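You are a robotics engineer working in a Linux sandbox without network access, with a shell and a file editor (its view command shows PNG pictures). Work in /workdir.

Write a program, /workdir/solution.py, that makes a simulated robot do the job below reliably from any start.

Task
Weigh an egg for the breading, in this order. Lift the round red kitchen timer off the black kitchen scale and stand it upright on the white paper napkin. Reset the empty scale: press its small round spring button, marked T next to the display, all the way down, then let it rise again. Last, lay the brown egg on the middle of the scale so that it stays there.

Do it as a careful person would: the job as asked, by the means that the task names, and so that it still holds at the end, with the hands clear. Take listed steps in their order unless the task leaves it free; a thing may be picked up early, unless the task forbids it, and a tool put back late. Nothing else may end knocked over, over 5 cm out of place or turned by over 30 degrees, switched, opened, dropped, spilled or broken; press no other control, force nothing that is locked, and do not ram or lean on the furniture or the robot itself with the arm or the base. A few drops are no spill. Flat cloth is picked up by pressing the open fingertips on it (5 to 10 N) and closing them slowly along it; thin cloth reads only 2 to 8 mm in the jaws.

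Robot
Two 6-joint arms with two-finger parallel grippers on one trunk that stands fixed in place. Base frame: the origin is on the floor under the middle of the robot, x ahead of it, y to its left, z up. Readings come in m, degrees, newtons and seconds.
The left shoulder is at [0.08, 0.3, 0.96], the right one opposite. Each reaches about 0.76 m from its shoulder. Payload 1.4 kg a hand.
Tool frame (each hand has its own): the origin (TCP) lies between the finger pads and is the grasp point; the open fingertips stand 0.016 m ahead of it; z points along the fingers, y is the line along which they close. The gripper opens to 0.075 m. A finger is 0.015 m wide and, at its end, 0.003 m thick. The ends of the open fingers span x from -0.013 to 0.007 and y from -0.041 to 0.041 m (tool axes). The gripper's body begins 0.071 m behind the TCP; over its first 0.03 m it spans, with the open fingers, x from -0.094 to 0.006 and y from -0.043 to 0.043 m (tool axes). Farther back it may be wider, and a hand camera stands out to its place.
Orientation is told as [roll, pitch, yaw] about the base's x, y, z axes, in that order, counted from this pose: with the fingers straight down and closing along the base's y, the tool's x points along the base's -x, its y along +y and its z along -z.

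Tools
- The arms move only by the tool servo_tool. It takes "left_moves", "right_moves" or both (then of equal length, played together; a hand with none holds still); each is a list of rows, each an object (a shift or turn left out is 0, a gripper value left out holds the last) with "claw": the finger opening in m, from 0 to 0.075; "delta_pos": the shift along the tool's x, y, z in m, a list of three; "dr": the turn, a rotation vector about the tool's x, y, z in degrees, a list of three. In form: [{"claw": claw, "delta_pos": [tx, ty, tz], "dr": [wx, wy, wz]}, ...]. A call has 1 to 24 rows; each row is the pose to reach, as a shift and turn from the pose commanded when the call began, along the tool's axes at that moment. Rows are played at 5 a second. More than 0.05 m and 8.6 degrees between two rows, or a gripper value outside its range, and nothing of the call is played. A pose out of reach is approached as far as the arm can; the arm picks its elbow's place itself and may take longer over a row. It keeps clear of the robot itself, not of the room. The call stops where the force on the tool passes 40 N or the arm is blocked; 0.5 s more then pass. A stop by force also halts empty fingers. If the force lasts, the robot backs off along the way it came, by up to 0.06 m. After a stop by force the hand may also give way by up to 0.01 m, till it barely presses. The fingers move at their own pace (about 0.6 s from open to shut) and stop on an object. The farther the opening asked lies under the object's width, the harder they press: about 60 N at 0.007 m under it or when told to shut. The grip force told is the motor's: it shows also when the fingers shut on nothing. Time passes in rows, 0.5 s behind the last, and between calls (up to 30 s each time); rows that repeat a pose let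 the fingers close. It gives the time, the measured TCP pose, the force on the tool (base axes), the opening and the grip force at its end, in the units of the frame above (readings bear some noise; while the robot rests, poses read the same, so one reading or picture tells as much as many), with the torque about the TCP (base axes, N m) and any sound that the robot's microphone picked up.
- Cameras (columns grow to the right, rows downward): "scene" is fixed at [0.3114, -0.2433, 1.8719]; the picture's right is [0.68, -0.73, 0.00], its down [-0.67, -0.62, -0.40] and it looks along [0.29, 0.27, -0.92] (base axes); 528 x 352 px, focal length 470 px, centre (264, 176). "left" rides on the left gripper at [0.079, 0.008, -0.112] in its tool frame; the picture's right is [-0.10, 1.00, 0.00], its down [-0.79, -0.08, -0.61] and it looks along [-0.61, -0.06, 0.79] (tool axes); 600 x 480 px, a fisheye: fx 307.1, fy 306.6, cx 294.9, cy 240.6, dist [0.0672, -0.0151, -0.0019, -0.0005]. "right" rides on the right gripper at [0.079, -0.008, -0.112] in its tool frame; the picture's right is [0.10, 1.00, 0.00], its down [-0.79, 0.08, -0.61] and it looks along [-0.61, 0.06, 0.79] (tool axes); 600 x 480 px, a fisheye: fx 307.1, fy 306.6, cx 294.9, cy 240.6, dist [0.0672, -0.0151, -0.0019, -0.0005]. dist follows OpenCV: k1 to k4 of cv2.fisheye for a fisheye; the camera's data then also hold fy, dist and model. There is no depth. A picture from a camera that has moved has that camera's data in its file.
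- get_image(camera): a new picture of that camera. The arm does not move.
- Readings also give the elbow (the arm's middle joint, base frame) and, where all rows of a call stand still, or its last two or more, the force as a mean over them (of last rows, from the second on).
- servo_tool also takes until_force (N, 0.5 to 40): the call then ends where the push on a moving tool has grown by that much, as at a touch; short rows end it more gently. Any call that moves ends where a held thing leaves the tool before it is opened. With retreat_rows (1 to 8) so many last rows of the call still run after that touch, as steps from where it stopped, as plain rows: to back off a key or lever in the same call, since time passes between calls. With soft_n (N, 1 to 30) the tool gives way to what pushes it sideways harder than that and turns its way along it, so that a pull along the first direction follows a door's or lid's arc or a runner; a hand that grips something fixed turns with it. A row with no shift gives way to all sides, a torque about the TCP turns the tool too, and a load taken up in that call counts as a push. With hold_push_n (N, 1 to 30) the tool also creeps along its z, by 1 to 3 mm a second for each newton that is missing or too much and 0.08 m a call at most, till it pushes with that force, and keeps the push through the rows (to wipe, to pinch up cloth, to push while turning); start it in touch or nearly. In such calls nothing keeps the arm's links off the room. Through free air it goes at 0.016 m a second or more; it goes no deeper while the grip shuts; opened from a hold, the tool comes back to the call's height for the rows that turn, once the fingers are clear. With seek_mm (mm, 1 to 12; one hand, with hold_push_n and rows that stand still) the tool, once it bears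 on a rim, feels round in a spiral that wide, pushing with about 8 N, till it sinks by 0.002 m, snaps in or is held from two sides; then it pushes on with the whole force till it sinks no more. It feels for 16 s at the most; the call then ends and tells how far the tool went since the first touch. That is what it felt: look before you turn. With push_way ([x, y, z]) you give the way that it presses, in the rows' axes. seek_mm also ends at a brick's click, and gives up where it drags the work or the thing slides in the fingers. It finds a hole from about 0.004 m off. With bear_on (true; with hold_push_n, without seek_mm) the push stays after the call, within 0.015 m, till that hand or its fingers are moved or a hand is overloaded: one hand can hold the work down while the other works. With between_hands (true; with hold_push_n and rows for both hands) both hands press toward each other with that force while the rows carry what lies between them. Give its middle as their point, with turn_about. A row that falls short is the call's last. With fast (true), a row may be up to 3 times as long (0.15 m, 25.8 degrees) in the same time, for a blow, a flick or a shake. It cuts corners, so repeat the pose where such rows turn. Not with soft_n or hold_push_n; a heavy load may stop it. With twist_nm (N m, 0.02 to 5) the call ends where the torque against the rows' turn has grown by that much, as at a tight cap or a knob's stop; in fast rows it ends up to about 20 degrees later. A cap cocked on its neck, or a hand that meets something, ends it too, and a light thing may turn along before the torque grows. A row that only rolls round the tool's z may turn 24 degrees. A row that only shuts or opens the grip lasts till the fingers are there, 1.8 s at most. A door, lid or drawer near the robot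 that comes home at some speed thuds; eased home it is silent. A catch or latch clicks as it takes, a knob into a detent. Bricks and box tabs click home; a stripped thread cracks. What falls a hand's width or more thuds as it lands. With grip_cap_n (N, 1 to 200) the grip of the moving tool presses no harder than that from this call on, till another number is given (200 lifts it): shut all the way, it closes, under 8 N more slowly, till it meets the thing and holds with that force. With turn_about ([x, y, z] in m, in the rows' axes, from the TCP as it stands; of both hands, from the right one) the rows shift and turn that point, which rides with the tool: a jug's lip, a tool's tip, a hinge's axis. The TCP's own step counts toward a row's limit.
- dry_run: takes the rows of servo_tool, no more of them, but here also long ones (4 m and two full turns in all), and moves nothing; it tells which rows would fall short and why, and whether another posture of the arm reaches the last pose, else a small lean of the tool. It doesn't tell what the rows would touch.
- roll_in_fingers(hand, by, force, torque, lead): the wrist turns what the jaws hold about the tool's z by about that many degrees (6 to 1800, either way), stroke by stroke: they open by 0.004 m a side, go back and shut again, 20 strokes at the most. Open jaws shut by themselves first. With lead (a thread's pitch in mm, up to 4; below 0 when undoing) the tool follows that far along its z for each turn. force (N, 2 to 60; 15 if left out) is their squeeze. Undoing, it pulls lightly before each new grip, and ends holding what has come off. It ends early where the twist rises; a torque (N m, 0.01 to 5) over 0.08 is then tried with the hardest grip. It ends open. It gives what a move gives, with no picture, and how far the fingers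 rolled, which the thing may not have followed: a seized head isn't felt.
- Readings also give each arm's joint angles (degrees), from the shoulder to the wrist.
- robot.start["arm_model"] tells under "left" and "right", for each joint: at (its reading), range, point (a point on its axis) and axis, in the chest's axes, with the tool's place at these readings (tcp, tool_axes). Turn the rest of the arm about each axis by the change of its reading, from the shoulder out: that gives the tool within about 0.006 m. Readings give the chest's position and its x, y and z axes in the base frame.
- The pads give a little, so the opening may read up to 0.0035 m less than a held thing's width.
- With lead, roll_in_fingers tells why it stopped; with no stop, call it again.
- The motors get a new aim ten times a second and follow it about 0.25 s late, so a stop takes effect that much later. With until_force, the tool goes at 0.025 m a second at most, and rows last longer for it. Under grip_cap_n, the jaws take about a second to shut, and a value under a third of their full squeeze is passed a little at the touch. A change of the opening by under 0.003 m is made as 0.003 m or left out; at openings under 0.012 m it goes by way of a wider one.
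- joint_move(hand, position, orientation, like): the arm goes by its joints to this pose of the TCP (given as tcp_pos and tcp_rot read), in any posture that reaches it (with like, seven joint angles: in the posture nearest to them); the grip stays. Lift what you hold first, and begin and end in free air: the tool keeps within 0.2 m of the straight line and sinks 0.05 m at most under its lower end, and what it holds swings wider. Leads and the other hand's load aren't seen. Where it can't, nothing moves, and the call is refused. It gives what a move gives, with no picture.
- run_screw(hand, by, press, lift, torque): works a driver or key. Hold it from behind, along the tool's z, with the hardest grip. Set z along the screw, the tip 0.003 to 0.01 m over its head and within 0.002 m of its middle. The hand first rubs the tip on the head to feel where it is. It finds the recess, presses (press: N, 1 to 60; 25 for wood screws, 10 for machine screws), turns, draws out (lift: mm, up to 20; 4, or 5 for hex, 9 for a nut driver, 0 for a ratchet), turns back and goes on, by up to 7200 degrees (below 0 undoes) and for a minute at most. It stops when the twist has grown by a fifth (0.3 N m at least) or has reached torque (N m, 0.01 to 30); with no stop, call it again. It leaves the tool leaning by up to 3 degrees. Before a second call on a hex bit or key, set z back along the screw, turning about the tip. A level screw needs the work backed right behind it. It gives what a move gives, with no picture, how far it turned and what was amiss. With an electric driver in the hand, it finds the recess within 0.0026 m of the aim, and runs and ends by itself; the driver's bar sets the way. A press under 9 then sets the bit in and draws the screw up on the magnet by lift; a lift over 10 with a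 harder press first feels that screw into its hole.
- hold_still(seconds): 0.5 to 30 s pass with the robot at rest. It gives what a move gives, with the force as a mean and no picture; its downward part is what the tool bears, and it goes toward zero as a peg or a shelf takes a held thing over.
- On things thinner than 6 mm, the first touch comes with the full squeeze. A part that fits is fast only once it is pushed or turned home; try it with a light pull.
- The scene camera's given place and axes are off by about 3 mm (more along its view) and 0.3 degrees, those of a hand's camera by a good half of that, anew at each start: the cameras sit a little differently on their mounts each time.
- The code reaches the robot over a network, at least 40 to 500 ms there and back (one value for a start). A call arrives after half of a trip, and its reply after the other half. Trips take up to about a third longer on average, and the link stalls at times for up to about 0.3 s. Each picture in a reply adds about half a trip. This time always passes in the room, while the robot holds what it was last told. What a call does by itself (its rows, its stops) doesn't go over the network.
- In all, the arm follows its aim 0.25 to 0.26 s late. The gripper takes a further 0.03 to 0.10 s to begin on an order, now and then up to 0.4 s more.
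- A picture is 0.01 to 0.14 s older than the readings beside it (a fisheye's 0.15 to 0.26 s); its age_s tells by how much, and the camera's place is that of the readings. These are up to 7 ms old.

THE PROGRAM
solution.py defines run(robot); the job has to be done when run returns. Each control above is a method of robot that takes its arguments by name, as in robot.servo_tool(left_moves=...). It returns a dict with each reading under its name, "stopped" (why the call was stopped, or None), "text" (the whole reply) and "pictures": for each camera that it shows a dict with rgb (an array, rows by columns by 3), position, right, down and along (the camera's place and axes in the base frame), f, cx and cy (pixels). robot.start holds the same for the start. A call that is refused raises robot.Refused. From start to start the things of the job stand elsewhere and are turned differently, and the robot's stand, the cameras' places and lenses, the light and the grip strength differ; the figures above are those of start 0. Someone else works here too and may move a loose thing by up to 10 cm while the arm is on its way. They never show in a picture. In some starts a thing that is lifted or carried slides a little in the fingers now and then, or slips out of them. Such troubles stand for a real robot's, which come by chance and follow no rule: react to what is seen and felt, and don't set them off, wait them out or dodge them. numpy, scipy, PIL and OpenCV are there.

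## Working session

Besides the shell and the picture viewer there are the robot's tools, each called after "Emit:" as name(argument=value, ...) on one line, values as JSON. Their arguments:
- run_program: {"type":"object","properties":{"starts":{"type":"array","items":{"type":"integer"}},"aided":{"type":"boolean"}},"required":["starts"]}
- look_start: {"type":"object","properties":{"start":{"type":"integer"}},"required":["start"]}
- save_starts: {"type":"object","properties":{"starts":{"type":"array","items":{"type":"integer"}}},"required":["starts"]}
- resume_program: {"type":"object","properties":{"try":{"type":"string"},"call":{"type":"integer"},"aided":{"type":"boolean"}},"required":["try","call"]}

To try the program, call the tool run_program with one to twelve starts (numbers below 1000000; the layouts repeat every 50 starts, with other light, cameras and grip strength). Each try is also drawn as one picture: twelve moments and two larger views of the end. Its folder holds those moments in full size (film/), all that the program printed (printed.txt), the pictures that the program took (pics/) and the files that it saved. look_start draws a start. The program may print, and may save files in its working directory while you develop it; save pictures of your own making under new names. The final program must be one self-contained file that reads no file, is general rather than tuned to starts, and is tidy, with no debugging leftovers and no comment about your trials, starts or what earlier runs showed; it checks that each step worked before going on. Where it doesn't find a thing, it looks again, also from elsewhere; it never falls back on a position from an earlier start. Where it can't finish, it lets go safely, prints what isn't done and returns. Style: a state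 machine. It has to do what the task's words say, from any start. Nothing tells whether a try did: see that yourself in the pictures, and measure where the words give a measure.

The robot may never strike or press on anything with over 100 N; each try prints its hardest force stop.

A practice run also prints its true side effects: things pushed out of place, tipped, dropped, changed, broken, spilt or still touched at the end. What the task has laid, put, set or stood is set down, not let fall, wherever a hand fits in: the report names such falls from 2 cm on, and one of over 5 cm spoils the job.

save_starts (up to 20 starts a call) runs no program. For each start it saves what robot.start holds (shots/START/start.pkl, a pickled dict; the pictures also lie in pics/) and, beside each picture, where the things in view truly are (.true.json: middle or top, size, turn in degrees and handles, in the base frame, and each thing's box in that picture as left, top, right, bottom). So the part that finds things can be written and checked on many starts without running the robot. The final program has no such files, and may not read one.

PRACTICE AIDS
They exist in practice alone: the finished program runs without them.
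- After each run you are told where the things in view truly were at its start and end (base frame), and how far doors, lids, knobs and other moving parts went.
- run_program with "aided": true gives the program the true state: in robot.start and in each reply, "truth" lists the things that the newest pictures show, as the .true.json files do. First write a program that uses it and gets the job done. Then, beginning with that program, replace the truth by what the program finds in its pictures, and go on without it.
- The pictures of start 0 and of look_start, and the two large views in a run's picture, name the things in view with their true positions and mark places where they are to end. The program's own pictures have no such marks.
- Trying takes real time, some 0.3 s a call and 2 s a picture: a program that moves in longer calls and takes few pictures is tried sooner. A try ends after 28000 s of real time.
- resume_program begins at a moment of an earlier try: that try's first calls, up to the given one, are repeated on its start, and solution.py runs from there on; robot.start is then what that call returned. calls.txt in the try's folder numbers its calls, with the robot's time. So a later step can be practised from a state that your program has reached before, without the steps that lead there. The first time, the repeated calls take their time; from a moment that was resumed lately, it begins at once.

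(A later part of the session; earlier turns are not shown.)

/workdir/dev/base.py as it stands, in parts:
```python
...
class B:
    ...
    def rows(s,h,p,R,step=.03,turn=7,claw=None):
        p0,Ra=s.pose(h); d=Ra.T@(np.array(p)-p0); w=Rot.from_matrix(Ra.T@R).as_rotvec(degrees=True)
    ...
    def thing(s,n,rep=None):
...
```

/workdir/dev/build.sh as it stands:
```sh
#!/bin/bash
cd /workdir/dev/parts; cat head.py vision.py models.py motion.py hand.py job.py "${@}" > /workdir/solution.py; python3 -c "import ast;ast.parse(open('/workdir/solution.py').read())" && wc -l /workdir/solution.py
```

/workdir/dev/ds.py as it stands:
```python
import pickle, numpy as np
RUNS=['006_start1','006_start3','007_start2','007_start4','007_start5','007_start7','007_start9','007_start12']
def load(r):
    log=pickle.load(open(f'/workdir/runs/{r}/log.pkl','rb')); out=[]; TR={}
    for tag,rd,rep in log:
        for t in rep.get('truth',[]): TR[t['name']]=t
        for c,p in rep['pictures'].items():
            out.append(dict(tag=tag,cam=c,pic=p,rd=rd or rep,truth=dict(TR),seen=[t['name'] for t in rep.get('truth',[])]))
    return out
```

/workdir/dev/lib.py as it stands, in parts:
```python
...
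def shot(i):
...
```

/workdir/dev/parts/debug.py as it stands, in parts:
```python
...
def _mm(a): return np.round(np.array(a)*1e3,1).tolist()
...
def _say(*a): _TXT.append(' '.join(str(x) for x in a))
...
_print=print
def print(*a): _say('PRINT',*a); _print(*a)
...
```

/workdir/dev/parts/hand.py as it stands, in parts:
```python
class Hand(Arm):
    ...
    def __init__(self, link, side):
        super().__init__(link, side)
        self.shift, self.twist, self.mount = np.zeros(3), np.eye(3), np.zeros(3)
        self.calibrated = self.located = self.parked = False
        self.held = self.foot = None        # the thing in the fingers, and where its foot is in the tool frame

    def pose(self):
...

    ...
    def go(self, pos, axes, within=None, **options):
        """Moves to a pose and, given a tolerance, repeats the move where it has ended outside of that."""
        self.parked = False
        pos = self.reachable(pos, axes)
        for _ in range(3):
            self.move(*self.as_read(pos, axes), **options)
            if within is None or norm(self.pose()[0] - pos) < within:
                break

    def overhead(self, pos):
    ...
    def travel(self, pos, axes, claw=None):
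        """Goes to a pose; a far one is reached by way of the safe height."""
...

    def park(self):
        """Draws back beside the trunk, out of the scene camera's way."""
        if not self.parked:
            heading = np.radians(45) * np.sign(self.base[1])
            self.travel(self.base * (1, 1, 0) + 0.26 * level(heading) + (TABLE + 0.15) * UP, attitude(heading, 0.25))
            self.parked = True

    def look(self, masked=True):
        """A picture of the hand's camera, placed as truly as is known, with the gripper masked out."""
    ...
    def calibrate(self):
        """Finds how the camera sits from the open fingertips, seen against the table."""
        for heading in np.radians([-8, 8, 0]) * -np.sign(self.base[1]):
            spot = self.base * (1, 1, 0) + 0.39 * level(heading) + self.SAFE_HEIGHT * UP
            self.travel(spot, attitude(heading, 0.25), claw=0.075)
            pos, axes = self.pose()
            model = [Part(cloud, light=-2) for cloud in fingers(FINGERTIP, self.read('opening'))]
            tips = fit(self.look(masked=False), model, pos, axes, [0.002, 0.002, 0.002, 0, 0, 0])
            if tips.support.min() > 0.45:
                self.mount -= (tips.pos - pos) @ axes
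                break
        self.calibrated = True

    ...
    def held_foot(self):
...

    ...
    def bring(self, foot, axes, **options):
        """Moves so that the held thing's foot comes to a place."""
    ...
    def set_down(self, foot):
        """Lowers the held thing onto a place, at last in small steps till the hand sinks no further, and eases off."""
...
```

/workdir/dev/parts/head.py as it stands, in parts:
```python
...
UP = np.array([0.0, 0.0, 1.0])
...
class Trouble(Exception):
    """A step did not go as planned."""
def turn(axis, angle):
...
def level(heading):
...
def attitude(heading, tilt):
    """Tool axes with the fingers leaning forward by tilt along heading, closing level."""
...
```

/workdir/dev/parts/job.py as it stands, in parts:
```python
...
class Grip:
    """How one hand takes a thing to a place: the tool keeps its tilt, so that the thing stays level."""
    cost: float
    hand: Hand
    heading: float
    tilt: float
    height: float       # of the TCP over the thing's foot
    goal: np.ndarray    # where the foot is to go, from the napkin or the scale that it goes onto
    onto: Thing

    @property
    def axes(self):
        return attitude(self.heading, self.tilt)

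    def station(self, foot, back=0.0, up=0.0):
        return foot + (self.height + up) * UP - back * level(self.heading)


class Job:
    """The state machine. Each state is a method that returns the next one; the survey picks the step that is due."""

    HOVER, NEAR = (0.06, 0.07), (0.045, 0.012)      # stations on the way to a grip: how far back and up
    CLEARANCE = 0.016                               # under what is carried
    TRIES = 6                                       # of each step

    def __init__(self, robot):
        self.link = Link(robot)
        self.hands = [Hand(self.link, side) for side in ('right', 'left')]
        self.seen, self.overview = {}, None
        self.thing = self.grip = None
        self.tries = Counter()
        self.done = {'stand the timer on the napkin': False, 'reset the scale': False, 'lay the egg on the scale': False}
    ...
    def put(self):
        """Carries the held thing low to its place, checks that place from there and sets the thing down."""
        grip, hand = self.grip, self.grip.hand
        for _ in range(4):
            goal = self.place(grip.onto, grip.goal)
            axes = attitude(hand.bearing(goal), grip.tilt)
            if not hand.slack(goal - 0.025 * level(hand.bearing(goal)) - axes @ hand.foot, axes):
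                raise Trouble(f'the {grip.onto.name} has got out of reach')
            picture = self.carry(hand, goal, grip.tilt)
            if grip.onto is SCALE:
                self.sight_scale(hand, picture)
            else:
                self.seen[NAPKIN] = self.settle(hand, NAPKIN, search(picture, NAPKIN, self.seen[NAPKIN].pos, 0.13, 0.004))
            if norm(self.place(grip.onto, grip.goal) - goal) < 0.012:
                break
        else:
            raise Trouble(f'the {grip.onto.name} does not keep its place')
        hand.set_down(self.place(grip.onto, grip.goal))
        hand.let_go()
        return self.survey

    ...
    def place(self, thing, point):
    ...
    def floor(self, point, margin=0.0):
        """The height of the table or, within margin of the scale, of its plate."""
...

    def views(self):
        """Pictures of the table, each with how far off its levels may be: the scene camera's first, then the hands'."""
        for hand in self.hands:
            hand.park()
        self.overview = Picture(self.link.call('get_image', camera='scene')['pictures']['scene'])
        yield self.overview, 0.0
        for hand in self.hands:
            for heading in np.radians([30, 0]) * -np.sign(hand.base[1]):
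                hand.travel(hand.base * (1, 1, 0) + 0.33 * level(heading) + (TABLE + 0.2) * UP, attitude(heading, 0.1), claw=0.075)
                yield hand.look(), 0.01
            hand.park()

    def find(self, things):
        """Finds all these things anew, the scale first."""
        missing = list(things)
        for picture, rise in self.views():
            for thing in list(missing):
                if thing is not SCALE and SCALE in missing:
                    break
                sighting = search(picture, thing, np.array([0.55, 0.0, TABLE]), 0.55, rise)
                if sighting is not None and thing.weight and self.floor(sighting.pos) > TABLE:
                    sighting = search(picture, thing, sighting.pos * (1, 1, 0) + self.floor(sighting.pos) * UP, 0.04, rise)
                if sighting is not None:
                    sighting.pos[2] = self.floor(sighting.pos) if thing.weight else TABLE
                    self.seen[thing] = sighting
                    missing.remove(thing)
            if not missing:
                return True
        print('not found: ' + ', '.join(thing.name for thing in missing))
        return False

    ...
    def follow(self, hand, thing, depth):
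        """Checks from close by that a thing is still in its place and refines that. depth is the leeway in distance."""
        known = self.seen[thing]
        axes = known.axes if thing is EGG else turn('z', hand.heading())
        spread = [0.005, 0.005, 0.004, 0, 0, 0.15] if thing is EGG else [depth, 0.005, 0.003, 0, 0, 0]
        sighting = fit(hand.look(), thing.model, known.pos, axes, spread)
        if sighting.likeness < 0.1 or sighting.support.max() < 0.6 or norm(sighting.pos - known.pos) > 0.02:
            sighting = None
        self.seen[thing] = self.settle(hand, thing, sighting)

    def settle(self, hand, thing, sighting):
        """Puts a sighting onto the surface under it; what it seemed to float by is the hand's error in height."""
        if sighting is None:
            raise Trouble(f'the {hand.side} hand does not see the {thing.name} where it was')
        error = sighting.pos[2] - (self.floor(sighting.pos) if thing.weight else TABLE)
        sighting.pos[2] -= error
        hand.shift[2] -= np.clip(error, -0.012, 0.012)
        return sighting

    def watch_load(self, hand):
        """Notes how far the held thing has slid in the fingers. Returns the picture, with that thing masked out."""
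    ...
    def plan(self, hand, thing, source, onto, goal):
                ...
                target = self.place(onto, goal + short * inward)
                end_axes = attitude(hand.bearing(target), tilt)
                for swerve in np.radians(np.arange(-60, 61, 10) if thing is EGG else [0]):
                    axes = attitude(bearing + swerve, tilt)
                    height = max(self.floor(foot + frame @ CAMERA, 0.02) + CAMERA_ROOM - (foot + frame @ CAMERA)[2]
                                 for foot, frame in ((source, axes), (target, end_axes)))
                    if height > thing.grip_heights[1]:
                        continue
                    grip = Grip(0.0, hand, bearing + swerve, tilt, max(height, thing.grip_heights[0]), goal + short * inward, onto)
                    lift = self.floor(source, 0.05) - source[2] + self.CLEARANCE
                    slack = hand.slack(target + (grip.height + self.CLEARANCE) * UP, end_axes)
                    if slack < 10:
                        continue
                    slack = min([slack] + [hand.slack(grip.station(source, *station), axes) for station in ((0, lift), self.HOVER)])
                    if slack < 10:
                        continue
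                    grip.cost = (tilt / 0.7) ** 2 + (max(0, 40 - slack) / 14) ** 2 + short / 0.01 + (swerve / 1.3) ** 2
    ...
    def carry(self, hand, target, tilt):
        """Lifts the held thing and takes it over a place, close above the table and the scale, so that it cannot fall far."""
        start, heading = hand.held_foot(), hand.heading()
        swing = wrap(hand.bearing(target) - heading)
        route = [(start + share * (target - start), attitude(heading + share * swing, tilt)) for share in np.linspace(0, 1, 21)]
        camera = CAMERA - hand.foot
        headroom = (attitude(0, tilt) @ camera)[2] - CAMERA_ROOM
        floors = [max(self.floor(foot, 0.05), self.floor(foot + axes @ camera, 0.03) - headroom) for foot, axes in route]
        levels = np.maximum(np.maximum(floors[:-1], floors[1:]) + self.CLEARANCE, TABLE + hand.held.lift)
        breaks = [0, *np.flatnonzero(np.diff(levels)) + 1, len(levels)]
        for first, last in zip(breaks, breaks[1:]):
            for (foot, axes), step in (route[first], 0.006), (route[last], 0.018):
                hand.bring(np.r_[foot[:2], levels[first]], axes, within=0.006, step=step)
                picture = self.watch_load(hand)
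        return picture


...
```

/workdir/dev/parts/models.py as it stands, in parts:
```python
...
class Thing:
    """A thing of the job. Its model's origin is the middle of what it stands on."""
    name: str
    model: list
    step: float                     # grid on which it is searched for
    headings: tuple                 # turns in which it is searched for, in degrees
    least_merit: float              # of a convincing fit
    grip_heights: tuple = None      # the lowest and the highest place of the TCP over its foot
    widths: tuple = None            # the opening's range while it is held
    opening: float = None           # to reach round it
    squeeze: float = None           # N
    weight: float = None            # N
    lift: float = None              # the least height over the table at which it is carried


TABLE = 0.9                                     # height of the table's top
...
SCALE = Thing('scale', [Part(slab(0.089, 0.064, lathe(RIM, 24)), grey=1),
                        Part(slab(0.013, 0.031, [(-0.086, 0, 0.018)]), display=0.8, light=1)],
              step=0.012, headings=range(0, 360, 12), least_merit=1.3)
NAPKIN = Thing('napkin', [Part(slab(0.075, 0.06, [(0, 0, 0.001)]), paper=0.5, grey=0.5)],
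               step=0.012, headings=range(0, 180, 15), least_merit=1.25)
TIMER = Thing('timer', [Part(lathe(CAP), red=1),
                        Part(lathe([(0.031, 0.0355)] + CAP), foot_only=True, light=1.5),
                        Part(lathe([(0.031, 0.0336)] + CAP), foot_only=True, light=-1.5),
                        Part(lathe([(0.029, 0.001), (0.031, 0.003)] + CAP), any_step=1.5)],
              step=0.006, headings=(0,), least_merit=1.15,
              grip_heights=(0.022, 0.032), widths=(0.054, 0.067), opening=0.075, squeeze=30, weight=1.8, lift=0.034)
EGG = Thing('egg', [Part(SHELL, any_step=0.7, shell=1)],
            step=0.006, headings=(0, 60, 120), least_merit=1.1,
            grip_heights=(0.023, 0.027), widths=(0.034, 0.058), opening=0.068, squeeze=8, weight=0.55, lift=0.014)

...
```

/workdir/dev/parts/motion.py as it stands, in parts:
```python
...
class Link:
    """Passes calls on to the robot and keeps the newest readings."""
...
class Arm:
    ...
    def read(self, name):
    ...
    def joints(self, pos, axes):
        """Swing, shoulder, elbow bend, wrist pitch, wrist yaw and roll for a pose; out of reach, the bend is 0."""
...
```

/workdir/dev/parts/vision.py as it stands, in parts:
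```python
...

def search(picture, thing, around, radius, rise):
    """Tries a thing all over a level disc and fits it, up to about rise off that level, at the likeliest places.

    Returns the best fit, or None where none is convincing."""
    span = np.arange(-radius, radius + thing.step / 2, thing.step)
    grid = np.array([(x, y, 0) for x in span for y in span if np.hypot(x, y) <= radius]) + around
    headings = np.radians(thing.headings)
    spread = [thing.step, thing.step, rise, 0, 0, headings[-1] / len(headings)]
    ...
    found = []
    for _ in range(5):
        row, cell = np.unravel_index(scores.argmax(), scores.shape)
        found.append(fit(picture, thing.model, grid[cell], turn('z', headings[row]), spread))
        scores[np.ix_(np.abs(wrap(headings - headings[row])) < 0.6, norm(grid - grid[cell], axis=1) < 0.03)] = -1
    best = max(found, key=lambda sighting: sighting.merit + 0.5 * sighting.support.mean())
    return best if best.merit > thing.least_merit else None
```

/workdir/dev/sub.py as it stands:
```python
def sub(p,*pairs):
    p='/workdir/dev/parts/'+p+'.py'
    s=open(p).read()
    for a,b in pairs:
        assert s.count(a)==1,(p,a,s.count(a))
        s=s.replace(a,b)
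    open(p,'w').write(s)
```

```bash
cd /workdir; python3 - <<'EOF'
exec(open('dev/sub.py').read())
sub('vision',
('''def search(picture, thing, around, radius, rise):
    """Tries a thing all over a level disc and fits it, up to about rise off that level, at the likeliest places.

    Returns the best fit, or None where none is convincing."""''','''def search(picture, thing, around, radius, rise):
    """Tries a thing all over a level disc and fits it, up to about rise off that level, at the likeliest places.

    Returns the best fit, or None where none is convincing. A wide search meets look-alikes, so it needs more proof."""
    wide = radius > 0.2'''),
("    for _ in range(5):\n        row, cell","    for _ in range(12 if wide else 5):\n        row, cell"),
("norm(grid - grid[cell], axis=1) < 0.03)] = -1","norm(grid - grid[cell], axis=1) < 5 * thing.step)] = -1"),
("best.merit > thing.least_merit else None","best.merit > (1.5 if wide else thing.least_merit) else None"))
sub('models',
("    widths: tuple = None ","    lead: float = None              # how far ahead of the TCP it sits best on the pads\n    widths: tuple = None "),
("grip_heights=(0.022, 0.032), widths","grip_heights=(0.022, 0.032), lead=0.0, widths"),
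("grip_heights=(0.023, 0.027), widths","grip_heights=(0.023, 0.027), lead=0.004, widths"),
("lift=0.034","lift=0.04"))
sub('hand',
('''            if within is None or norm(self.pose()[0] - pos) < within:
                break
''','''            miss = norm(self.pose()[0] - pos)
            if miss > 0.04:
                raise Trouble(f'the {self.side} arm fell short of its aim')
            if within is None or miss < within:
                break
'''))
sub('job',
('''    hand: Hand
    heading''','''    hand: Hand
    thing: Thing
    heading'''),
("        return foot + (self.height + up) * UP - back * level(self.heading)","        return foot + (self.height + up) * UP - (self.thing.lead + back) * level(self.heading)"),
("Grip(0.0, hand, bearing","Grip(0.0, hand, thing, bearing"),
('''            for heading in np.radians([30, 0]) * -np.sign(hand.base[1]):
                hand.travel(hand.base * (1, 1, 0) + 0.33 * level(heading) + (TABLE + 0.2) * UP, attitude(heading, 0.1), claw=0.075)
                yield hand.look(), 0.01
            hand.park()
''','''            pictures = []
            for heading in np.radians([0, 30]) * hand.inward:
                hand.travel(hand.outpost(heading, 0.38, 0.17), attitude(heading, 0.3), claw=0.075)
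                pictures.append((hand.look(), 0.01))
            hand.park()
            yield from pictures
'''),
('''                sighting = search(picture, thing, np.array([0.55, 0.0, TABLE]), 0.55, rise)
                if sighting is not None and thing.weight and self.floor(sighting.pos) > TABLE:
                    sighting = search(picture, thing, sighting.pos * (1, 1, 0) + self.floor(sighting.pos) * UP, 0.04, rise)
                if sighting is not None:
                    sighting.pos[2] = self.floor(sighting.pos) if thing.weight else TABLE
                    self.seen[thing] = sighting
''','''                sighting = search(picture, thing, self.seen[thing].pos, 0.06, rise) if thing in self.seen else None
                sighting = sighting or search(picture, thing, np.array([0.55, 0.0, TABLE]), 0.55, rise)
                if sighting and thing.weight:
                    sighting = search(picture, thing, self.grounded(thing, sighting.pos), 0.03, rise)
                if sighting:
                    sighting.pos = self.grounded(thing, sighting.pos)
                    self.seen[thing] = sighting
'''),
('''    def views(self):''','''    def grounded(self, thing, point):
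        """Where a thing over this point comes to stand."""
        return np.r_[point[:2], self.floor(point) if thing.weight else TABLE]

    def views(self):'''),
("error = sighting.pos[2] - (self.floor(sighting.pos) if thing.weight else TABLE)","error = sighting.pos[2] - self.grounded(thing, sighting.pos)[2]"),
("if sighting.likeness < 0.1 or sighting.support.max() < 0.6 or norm","if sighting.likeness < 0.1 or sighting.likeness + sighting.support.max() < 0.85 or norm"),
('''        hand.set_down(self.place(grip.onto, grip.goal))
''','''        self.seen[grip.thing].pos = self.place(grip.onto, grip.goal)
        hand.set_down(self.seen[grip.thing].pos)
'''),
('''        breaks = [0, *np.flatnonzero(np.diff(levels)) + 1, len(levels)]
        for first, last in zip(breaks, breaks[1:]):
            for (foot, axes), step in (route[first], 0.006), (route[last], 0.018):
                hand.bring(np.r_[foot[:2], levels[first]], axes, within=0.006, step=step)
                picture = self.watch_load(hand)
        return picture
''','''        legs = np.ceil(norm(target - start) / self.LEG)
        breaks = sorted({*np.linspace(0, len(levels), int(legs) + 1).astype(int), *np.flatnonzero(np.diff(levels)) + 1})
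        for first, last in zip(breaks, breaks[1:]):
            if abs(hand.held_foot()[2] - levels[first]) > 0.007:
                hand.bring(np.r_[route[first][0][:2], levels[first]], route[first][1], step=0.006)
            hand.bring(np.r_[route[last][0][:2], levels[first]], route[last][1], within=0.006, step=0.015)
            picture = self.watch_load(hand)
        return picture
'''),
("    TRIES = 6 ","    LEG = 0.08                                      # of a carry, between two looks at the load\n    TRIES = 6 "))
sub('hand',
('''        self.calibrated = self.located''','''        self.inward = -np.sign(self.base[1])
        self.calibrated = self.located'''),
('''    def park(self):''','''    def outpost(self, heading, distance, height):
        """A point given from the shoulder's axis and from the table's top."""
        return np.r_[self.base[:2], TABLE + height] + distance * level(heading)

    def park(self):'''),
('''            heading = np.radians(45) * np.sign(self.base[1])
            self.travel(self.base * (1, 1, 0) + 0.26 * level(heading) + (TABLE + 0.15) * UP, attitude(heading, 0.25))
''','''            heading = np.radians(-45) * self.inward
            self.travel(self.outpost(heading, 0.26, 0.15), attitude(heading, 0.25))
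'''),
('''np.radians([-8, 8, 0]) * -np.sign(self.base[1]):
            spot = self.base * (1, 1, 0) + 0.39 * level(heading) + self.SAFE_HEIGHT * UP
            self.travel(spot, attitude(heading, 0.25), claw=0.075)
''','''np.radians([-8, 8, 0]) * self.inward:
            self.travel(self.outpost(heading, 0.39, 0.13), attitude(heading, 0.25), claw=0.075)
'''))
EOF
cat > dev/parts/fault.py <<'EOF'


# ======== fault injection (development)
import random as _rnd, os as _os
_rnd.seed(_os.urandom(8))
_F=_rnd.choice(FAULTS); _done=set()
_c1=Link.call
_JOB=[]
_init=Job.__init__
def _i(j,robot): _init(j,robot); _JOB.append(j); _print('FAULT',_F); _say('PRINT FAULT',_F)
Job.__init__=_i
_WHERE=_rnd.uniform(*DROP)
def _c2(s,control,**a):
    j=_JOB[0]
    for h in j.hands:
        k=h.side+'_moves'
        if control=='servo_tool' and k in a and h.held is not None and 'drop'+h.held.name in _F and 'drop'+h.held.name not in _done and 'claw' not in a[k][0]:
            p,R=h.pose(); goal=j.place(j.grip.onto,j.grip.goal); src=j.seen[h.held].pos
            for n,row in enumerate(a[k]):
                q=h.held_foot()+R@row['delta_pos']
                if norm((q-src)[:2])>_WHERE*norm((goal-src)[:2]):
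                    _done.add('drop'+h.held.name); rows=[dict(r) for r in a[k][:n+2]]
                    for r in rows[n:]: r['claw']=0.075
                    _say('PRINT drop at',np.round(q,3)); r=_c1(s,control,**{k:rows}); r=dict(r); r['stopped']='let fall'; return r
    r=_c1(s,control,**a)
    if control=='get_image' and a['camera']=='scene' and 'blind' in _F:
        r=dict(r); sh=dict(r['pictures']['scene']); sh['rgb']=sh['rgb']*0+90; r['pictures']={'scene':sh}
    return r
Link.call=_c2
def _shift(state,name,thing,d):
    f=getattr(Job,state)
    def g(j):
        if name in _F and name not in _done and (state=='tare' or j.thing is (TIMER if thing is NAPKIN else EGG)):
            _done.add(name); v=d*level(_rnd.uniform(0,6.28)); j.seen[thing].pos=j.seen[thing].pos+v
            j.seen[thing].axes=turn('z',_rnd.uniform(-.2,.2))@j.seen[thing].axes; _say('PRINT shifted',thing.name,_mm(v))
        return f(j)
    g.__name__=state; setattr(Job,state,g)
_shift('put','napkin',NAPKIN,0.09); _shift('take','eggmove',EGG,0.09); _shift('tare','scale1',SCALE,0.06); _shift('put','scale2',SCALE,0.07)
EOF
cat > dev/fb.sh <<'EOF'
#!/bin/bash
# usage: fb.sh "FAULTS=[...]; DROP=(a,b)"
echo "$1" > /workdir/dev/parts/faultcfg.py; /workdir/dev/build.sh debug.py faultcfg.py fault.py
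EOF
chmod +x dev/fb.sh; dev/fb.sh "FAULTS=['droptimer dropegg']; DROP=(0.3,0.7)"
python3 - <<'EOF'
exec(open('dev/lib.py').read())
class Rb: pass
s,T=shot(0); rb=Rb(); rb.start=s; j=Job(rb)
for h in j.hands:
    for hd in np.radians([0,30])*h.inward: print(np.degrees(h.joints(h.outpost(hd,.38,.17),attitude(hd,.3))))
    print(np.degrees(h.joints(h.outpost(0,.26,.15),attitude(0,.25))),np.degrees(h.joints(h.outpost(0,.39,.13),attitude(0,.25))))
print(s['arm_model']['left']['range'])
EOF
```

```text
1108 /workdir/solution.py
[-0.  23.2 41.  98.6  0.   0. ]
[30.  23.2 41.  98.6  0.   0. ]
[-0.  -4.2 77.9 91.9  0.   0. ] [-0.  25.1 47.6 92.9  0.   0. ]
[-0.  23.2 41.  98.6  0.   0. ]
[-30.   23.2  41.   98.6   0.    0. ]
[-0.  -4.1 77.9 91.9  0.   0. ] [-0.  25.2 47.6 92.9  0.   0. ]
[[-148.0, 173.0], [-88.0, 118.0], [0.0, 0.0], [2.0, 175.0], [-88.0, 88.0], [2.0, 178.0], [-118.0, 118.0]]
```

Emit:
run_program(starts=[50,51,53,54,55,56], aided=true)

```text
start 50: the program ran to its end; ended at 190 s after 134 calls; force stops 0; side effects: none; picture: runs/014_start50/film.png
truly, at the start (base frame, m): kitchen timer middle [0.61, 0.0, 0.935], turned -90.0 degrees; paper napkin middle [0.568, -0.222, 0.901], its own corners [[0.479, -0.19, 0.9], [0.56, -0.316, 0.9], [0.56, -0.316, 0.901], [0.479, -0.19, 0.901]], 54% lying open; kitchen scale tare button middle [0.504, -0.055, 0.919], slid to -0.0 (shut 0.0, open 0.002); egg middle [0.521, 0.318, 0.921], turned 60.0 degrees; kitchen scale pan top [0.608, 0.0, 0.918], turned -90.0 degrees; kitchen scale middle [0.59, 0.0, 0.909], turned -90.0 degrees; small ramekin middle [0.695, 0.475, 0.923], turned -90.0 degrees; dial middle [0.61, 0.0, 0.966], turned to 0.0 degrees (shut 0.0, open 355.0)
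truly, at the end (base frame, m): kitchen timer middle [0.565, -0.222, 0.918], turned -117.0 degrees; paper napkin middle [0.568, -0.222, 0.901], its own corners [[0.479, -0.19, 0.9], [0.56, -0.316, 0.9], [0.56, -0.316, 0.901], [0.479, -0.19, 0.901]], 54% lying open; kitchen scale tare button middle [0.504, -0.055, 0.919], slid to -0.0 (shut 0.0, open 0.002); egg middle [0.609, 0.0, 0.937], turned -27.0 degrees; kitchen scale pan top [0.608, 0.0, 0.918], turned -90.0 degrees; dial middle [0.565, -0.222, 0.949], turned to 1.0 degrees (shut 0.0, open 355.0)
truly, parts that move: kitchen scale tare button slides from 0 (shut) to 2 (open) mm: -0 at the start, -0 to 2 on the way, -0 at the end; dial turns from 0 (shut) to 355 (open) degrees: 0 at the start, 0 to 1.2 on the way, 1 at the end
FAULT droptimer dropegg
put: the right arm was stopped: let fall
put: the left arm was stopped: let fall
The job is done.
su take pu re su take pu su tare su take pu re su take pu su co su

start 51: the program ran to its end; ended at 124 s after 60 calls; force stops 0; side effects: none; picture: runs/014_start51/film.png
truly, at the start (base frame, m): kitchen timer middle [0.61, 0.0, 0.935], turned -90.0 degrees; paper napkin middle [0.568, -0.222, 0.901], its own corners [[0.479, -0.19, 0.9], [0.56, -0.316, 0.9], [0.56, -0.316, 0.901], [0.479, -0.19, 0.901]], 54% lying open; kitchen scale tare button middle [0.504, -0.055, 0.919], slid to -0.0 (shut 0.0, open 0.002); egg middle [0.634, 0.274, 0.921], turned 153.0 degrees; kitchen scale pan top [0.608, 0.0, 0.918], turned -90.0 degrees; kitchen scale middle [0.59, 0.0, 0.909], turned -90.0 degrees; small ramekin middle [0.695, 0.475, 0.923], turned -90.0 degrees; dial middle [0.61, 0.0, 0.966], turned to 0.0 degrees (shut 0.0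, open 355.0)
truly, at the end (base frame, m): kitchen timer middle [0.586, -0.102, 0.929], turned -93.0 degrees; paper napkin middle [0.568, -0.222, 0.901], its own corners [[0.479, -0.19, 0.9], [0.56, -0.316, 0.9], [0.56, -0.316, 0.901], [0.479, -0.19, 0.901]], 54% lying open; kitchen scale tare button middle [0.504, -0.055, 0.919], slid to -0.0 (shut 0.0, open 0.002); egg middle [0.634, 0.274, 0.921], turned 153.0 degrees; kitchen scale pan top [0.608, 0.0, 0.918], turned -90.0 degrees
truly, parts that move: kitchen scale tare button slides from 0 (shut) to 2 (open) mm: -0 at the start, -0 to -0 on the way, -0 at the end; dial turns from 0 (shut) to 355 (open) degrees: 0 at the start, 0 to 2.3 on the way, 1 at the end
FAULT droptimer dropegg
put: the right arm was stopped: let fall
take: the right hand does not see the timer where it was
take: the right hand does not see the timer where it was
take: the right hand does not see the timer where it was
take: the right hand does not see the timer where it was
take: the right hand does not see the timer where it was
Not done: stand the timer on the napkin; reset the scale; lay the egg on the scale
su take pu re su take re su take re su take re su take re su take re su gi

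start 53: the program ran to its end; ended at 100 s after 56 calls; force stops 0; side effects: none; picture: runs/014_start53/film.png
truly, at the start (base frame, m): kitchen timer middle [0.56, 0.0, 0.935], turned -90.0 degrees; paper napkin middle [0.518, -0.222, 0.901], its own corners [[0.429, -0.19, 0.9], [0.51, -0.316, 0.9], [0.51, -0.316, 0.901], [0.429, -0.19, 0.901]], 54% lying open; kitchen scale tare button middle [0.454, -0.055, 0.919], slid to -0.0 (shut 0.0, open 0.002); egg middle [0.521, 0.133, 0.921], turned 55.0 degrees; kitchen scale pan top [0.558, 0.0, 0.918], turned -90.0 degrees; dial middle [0.56, 0.0, 0.966], turned to 0.0 degrees (shut 0.0, open 355.0); kitchen scale middle [0.54, 0.0, 0.909], turned -90.0 degrees; small ramekin middle [0.645, 0.475, 0.923], turned -90.0 degrees; rectangular dish middle [0.722, 0.253, 0.934], turned -90.0 degrees; fork middle [0.69, 0.395, 0.911], turned -4.0 degrees; tongs middle [0.639, -0.612, 0.915], turned -92.0 degrees
truly, at the end (base frame, m): kitchen timer middle [0.539, -0.101, 0.929], turned -92.0 degrees; paper napkin middle [0.518, -0.222, 0.901], its own corners [[0.429, -0.19, 0.9], [0.51, -0.316, 0.9], [0.51, -0.316, 0.901], [0.429, -0.19, 0.901]], 54% lying open; kitchen scale tare button middle [0.454, -0.055, 0.919], slid to -0.0 (shut 0.0, open 0.002); egg middle [0.521, 0.133, 0.921], turned 55.0 degrees; kitchen scale pan top [0.558, 0.0, 0.918], turned -90.0 degrees; tongs middle [0.639, -0.612, 0.915], turned -92.0 degrees; lid middle [0.675, 0.58, 1.021], turned -80.0 degrees; lid middle [0.64, 0.675, 0.983], turned -102.0 degrees
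truly, parts that move: kitchen scale tare button slides from 0 (shut) to 2 (open) mm: -0 at the start, -0 to -0 on the way, -0 at the end; dial turns from 0 (shut) to 355 (open) degrees: 0 at the start, 0 to 0 on the way, 0 at the end
FAULT droptimer dropegg
put: the right arm was stopped: let fall
take: the right hand does not see the timer where it was
take: the right hand does not see the timer where it was
take: the right hand does not see the timer where it was
take: the right hand does not see the timer where it was
take: the right hand does not see the timer where it was
Not done: stand the timer on the napkin; reset the scale; lay the egg on the scale
su take pu re su take re su take re su take re su take re su take re su gi

start 54: the program ran to its end; ended at 188 s after 130 calls; force stops 0; side effects: none; picture: runs/014_start54/film.png
truly, at the start (base frame, m): kitchen timer middle [0.56, 0.05, 0.935], turned -90.0 degrees; paper napkin middle [0.518, -0.172, 0.901], its own corners [[0.429, -0.14, 0.9], [0.51, -0.266, 0.9], [0.51, -0.266, 0.901], [0.429, -0.14, 0.901]], 54% lying open; kitchen scale tare button middle [0.454, -0.005, 0.919], slid to -0.0 (shut 0.0, open 0.002); egg middle [0.43, 0.337, 0.921], turned 176.0 degrees; kitchen scale pan top [0.558, 0.05, 0.918], turned -90.0 degrees; dial middle [0.56, 0.05, 0.966], turned to 0.0 degrees (shut 0.0, open 355.0); kitchen scale middle [0.54, 0.05, 0.909], turned -90.0 degrees; small ramekin middle [0.645, 0.525, 0.923], turned -90.0 degrees; rectangular dish middle [0.722, 0.303, 0.934], turned -90.0 degrees; tongs middle [0.639, -0.562, 0.915], turned -92.0 degrees; fork middle [0.69, 0.445, 0.911], turned -4.0 degrees
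truly, at the end (base frame, m): kitchen timer middle [0.514, -0.174, 0.918], turned -111.0 degrees; paper napkin middle [0.518, -0.172, 0.901], its own corners [[0.429, -0.14, 0.9], [0.511, -0.266, 0.9], [0.511, -0.266, 0.901], [0.429, -0.14, 0.901]], 54% lying open; kitchen scale tare button middle [0.461, -0.016, 0.919], slid to -0.0 (shut 0.0, open 0.002); egg middle [0.56, 0.041, 0.937], turned 164.0 degrees; kitchen scale pan top [0.561, 0.045, 0.918], turned -86.0 degrees; dial middle [0.514, -0.174, 0.949], turned to 0.2 degrees (shut 0.0, open 355.0); small ramekin middle [0.645, 0.525, 0.923], turned -90.0 degrees; tongs middle [0.639, -0.562, 0.915], turned -92.0 degrees
truly, parts that move: kitchen scale tare button slides from 0 (shut) to 2 (open) mm: -0 at the start, -0 to 2 on the way, -0 at the end; dial turns from 0 (shut) to 355 (open) degrees: 0 at the start, 0 to 0.2 on the way, 0.2 at the end
FAULT droptimer dropegg
put: the right arm was stopped: let fall
put: the left arm was stopped: let fall
The job is done.
su take pu re su take pu su tare su take pu re su take pu su co su

start 55: the program ran to its end; ended at 250 s after 169 calls; force stops 0; side effects: none; picture: runs/014_start55/film.png
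truly, at the start (base frame, m): kitchen timer middle [0.56, 0.05, 0.935], turned -90.0 degrees; paper napkin middle [0.518, -0.172, 0.901], its own corners [[0.429, -0.14, 0.9], [0.51, -0.266, 0.9], [0.51, -0.266, 0.901], [0.429, -0.14, 0.901]], 54% lying open; kitchen scale tare button middle [0.454, -0.005, 0.919], slid to -0.0 (shut 0.0, open 0.002); egg middle [0.499, 0.35, 0.921], turned -33.0 degrees; kitchen scale pan top [0.558, 0.05, 0.918], turned -90.0 degrees; dial middle [0.56, 0.05, 0.966], turned to 0.0 degrees (shut 0.0, open 355.0); kitchen scale middle [0.54, 0.05, 0.909], turned -90.0 degrees; small ramekin middle [0.645, 0.525, 0.923], turned -90.0 degrees; rectangular dish middle [0.722, 0.303, 0.934], turned -90.0 degrees; tongs middle [0.639, -0.562, 0.915], turned -92.0 degrees; fork middle [0.69, 0.445, 0.911], turned -4.0 degrees
truly, at the end (base frame, m): kitchen timer middle [0.518, -0.182, 0.918], turned -105.0 degrees; paper napkin middle [0.516, -0.183, 0.901], its own corners [[0.428, -0.148, 0.9], [0.506, -0.276, 0.9], [0.506, -0.276, 0.901], [0.428, -0.148, 0.901]], 54% lying open; kitchen scale tare button middle [0.454, -0.005, 0.919], slid to -0.0 (shut 0.0, open 0.002); egg middle [0.56, 0.048, 0.937], turned -31.0 degrees; kitchen scale pan top [0.558, 0.051, 0.918], turned -90.0 degrees; dial middle [0.518, -0.182, 0.949], turned to 0.2 degrees (shut 0.0, open 355.0); tongs middle [0.639, -0.562, 0.915], turned -92.0 degrees; small ramekin middle [0.645, 0.525, 0.923], turned -90.0 degrees
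truly, parts that move: kitchen scale tare button slides from 0 (shut) to 2 (open) mm: -0 at the start, -0 to 2 on the way, -0 at the end; dial turns from 0 (shut) to 355 (open) degrees: 0 at the start, 0 to 0.2 on the way, 0.2 at the end
FAULT droptimer dropegg
put: the right arm was stopped: let fall
take: the right hand does not see the timer where it was
take: the right hand does not see the timer where it was
take: the right hand does not see the timer where it was
put: the left arm was stopped: let fall
The job is done.
su take pu re su take re su take re su take re su take pu su tare su take pu re su take pu su co su

start 56: the program ran to its end; ended at 107 s after 58 calls; force stops 0; side effects: none; picture: runs/014_start56/film.png
truly, at the start (base frame, m): kitchen timer middle [0.61, 0.0, 0.935], turned -90.0 degrees; paper napkin middle [0.568, -0.222, 0.901], its own corners [[0.479, -0.19, 0.9], [0.56, -0.316, 0.9], [0.56, -0.316, 0.901], [0.479, -0.19, 0.901]], 54% lying open; kitchen scale tare button middle [0.504, -0.055, 0.919], slid to -0.0 (shut 0.0, open 0.002); egg middle [0.517, 0.218, 0.921], turned 90.0 degrees; kitchen scale pan top [0.608, 0.0, 0.918], turned -90.0 degrees; kitchen scale middle [0.59, 0.0, 0.909], turned -90.0 degrees; small ramekin middle [0.695, 0.475, 0.923], turned -90.0 degrees; dial middle [0.61, 0.0, 0.966], turned to 0.0 degrees (shut 0.0, open 355.0)
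truly, at the end (base frame, m): kitchen timer middle [0.587, -0.111, 0.926], turned -96.0 degrees; paper napkin middle [0.568, -0.222, 0.901], its own corners [[0.479, -0.191, 0.9], [0.56, -0.316, 0.9], [0.56, -0.316, 0.901], [0.479, -0.191, 0.901]], 54% lying open; kitchen scale tare button middle [0.504, -0.055, 0.919], slid to -0.0 (shut 0.0, open 0.002); egg middle [0.517, 0.218, 0.921], turned 90.0 degrees; kitchen scale pan top [0.608, 0.0, 0.918], turned -90.0 degrees
truly, parts that move: kitchen scale tare button slides from 0 (shut) to 2 (open) mm: -0 at the start, -0 to -0 on the way, -0 at the end; dial turns from 0 (shut) to 355 (open) degrees: 0 at the start, 0 to 0 on the way, 0 at the end
FAULT droptimer dropegg
put: the right arm was stopped: let fall
take: the right hand does not see the timer where it was
take: the right hand does not see the timer where it was
take: the right hand does not see the timer where it was
take: the right hand does not see the timer where it was
take: the right hand does not see the timer where it was
Not done: stand the timer on the napkin; reset the scale; lay the egg on the scale
su take pu re su take re su take re su take re su take re su take re su gi
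```

```bash
cd /workdir; ls; ls dev dev/parts; wc -l dev/parts/*.py; cat dev/build.sh dev/fb.sh
```

```text
dev
pics
runs
shots
solution.py
start0
dev:
base.py
build.sh
cam.py
ds.py
fb.sh
kin.py
lib.py
mont.py
parts
replay.py
sub.py
sumr.py
t1.py
t10.py
t11.py
t12.py
t13.py
t14.py
t15.py
t16.py
t17.py
t2.py
t3.py
t4.py
t5.py
t6.py
t7.py
t8.py
t9.py

dev/parts:
collect.py
debug.py
fault.py
faultcfg.py
hand.py
head.py
head0.py
head1.py
job.py
models.py
motion.py
vision.py
   79 dev/parts/collect.py
   69 dev/parts/debug.py
   38 dev/parts/fault.py
    1 dev/parts/faultcfg.py
  163 dev/parts/hand.py
   49 dev/parts/head.py
    6 dev/parts/head0.py
    9 dev/parts/head1.py
  370 dev/parts/job.py
   69 dev/parts/models.py
  140 dev/parts/motion.py
  209 dev/parts/vision.py
 1202 total
#!/bin/bash
cd /workdir/dev/parts; cat head.py vision.py models.py motion.py hand.py job.py "${@}" > /workdir/solution.py; python3 -c "import ast;ast.parse(open('/workdir/solution.py').read())" && wc -l /workdir/solution.py
#!/bin/bash
# usage: fb.sh "FAULTS=[...]; DROP=(a,b)"
echo "$1" > /workdir/dev/parts/faultcfg.py; /workdir/dev/build.sh debug.py faultcfg.py fault.py
```

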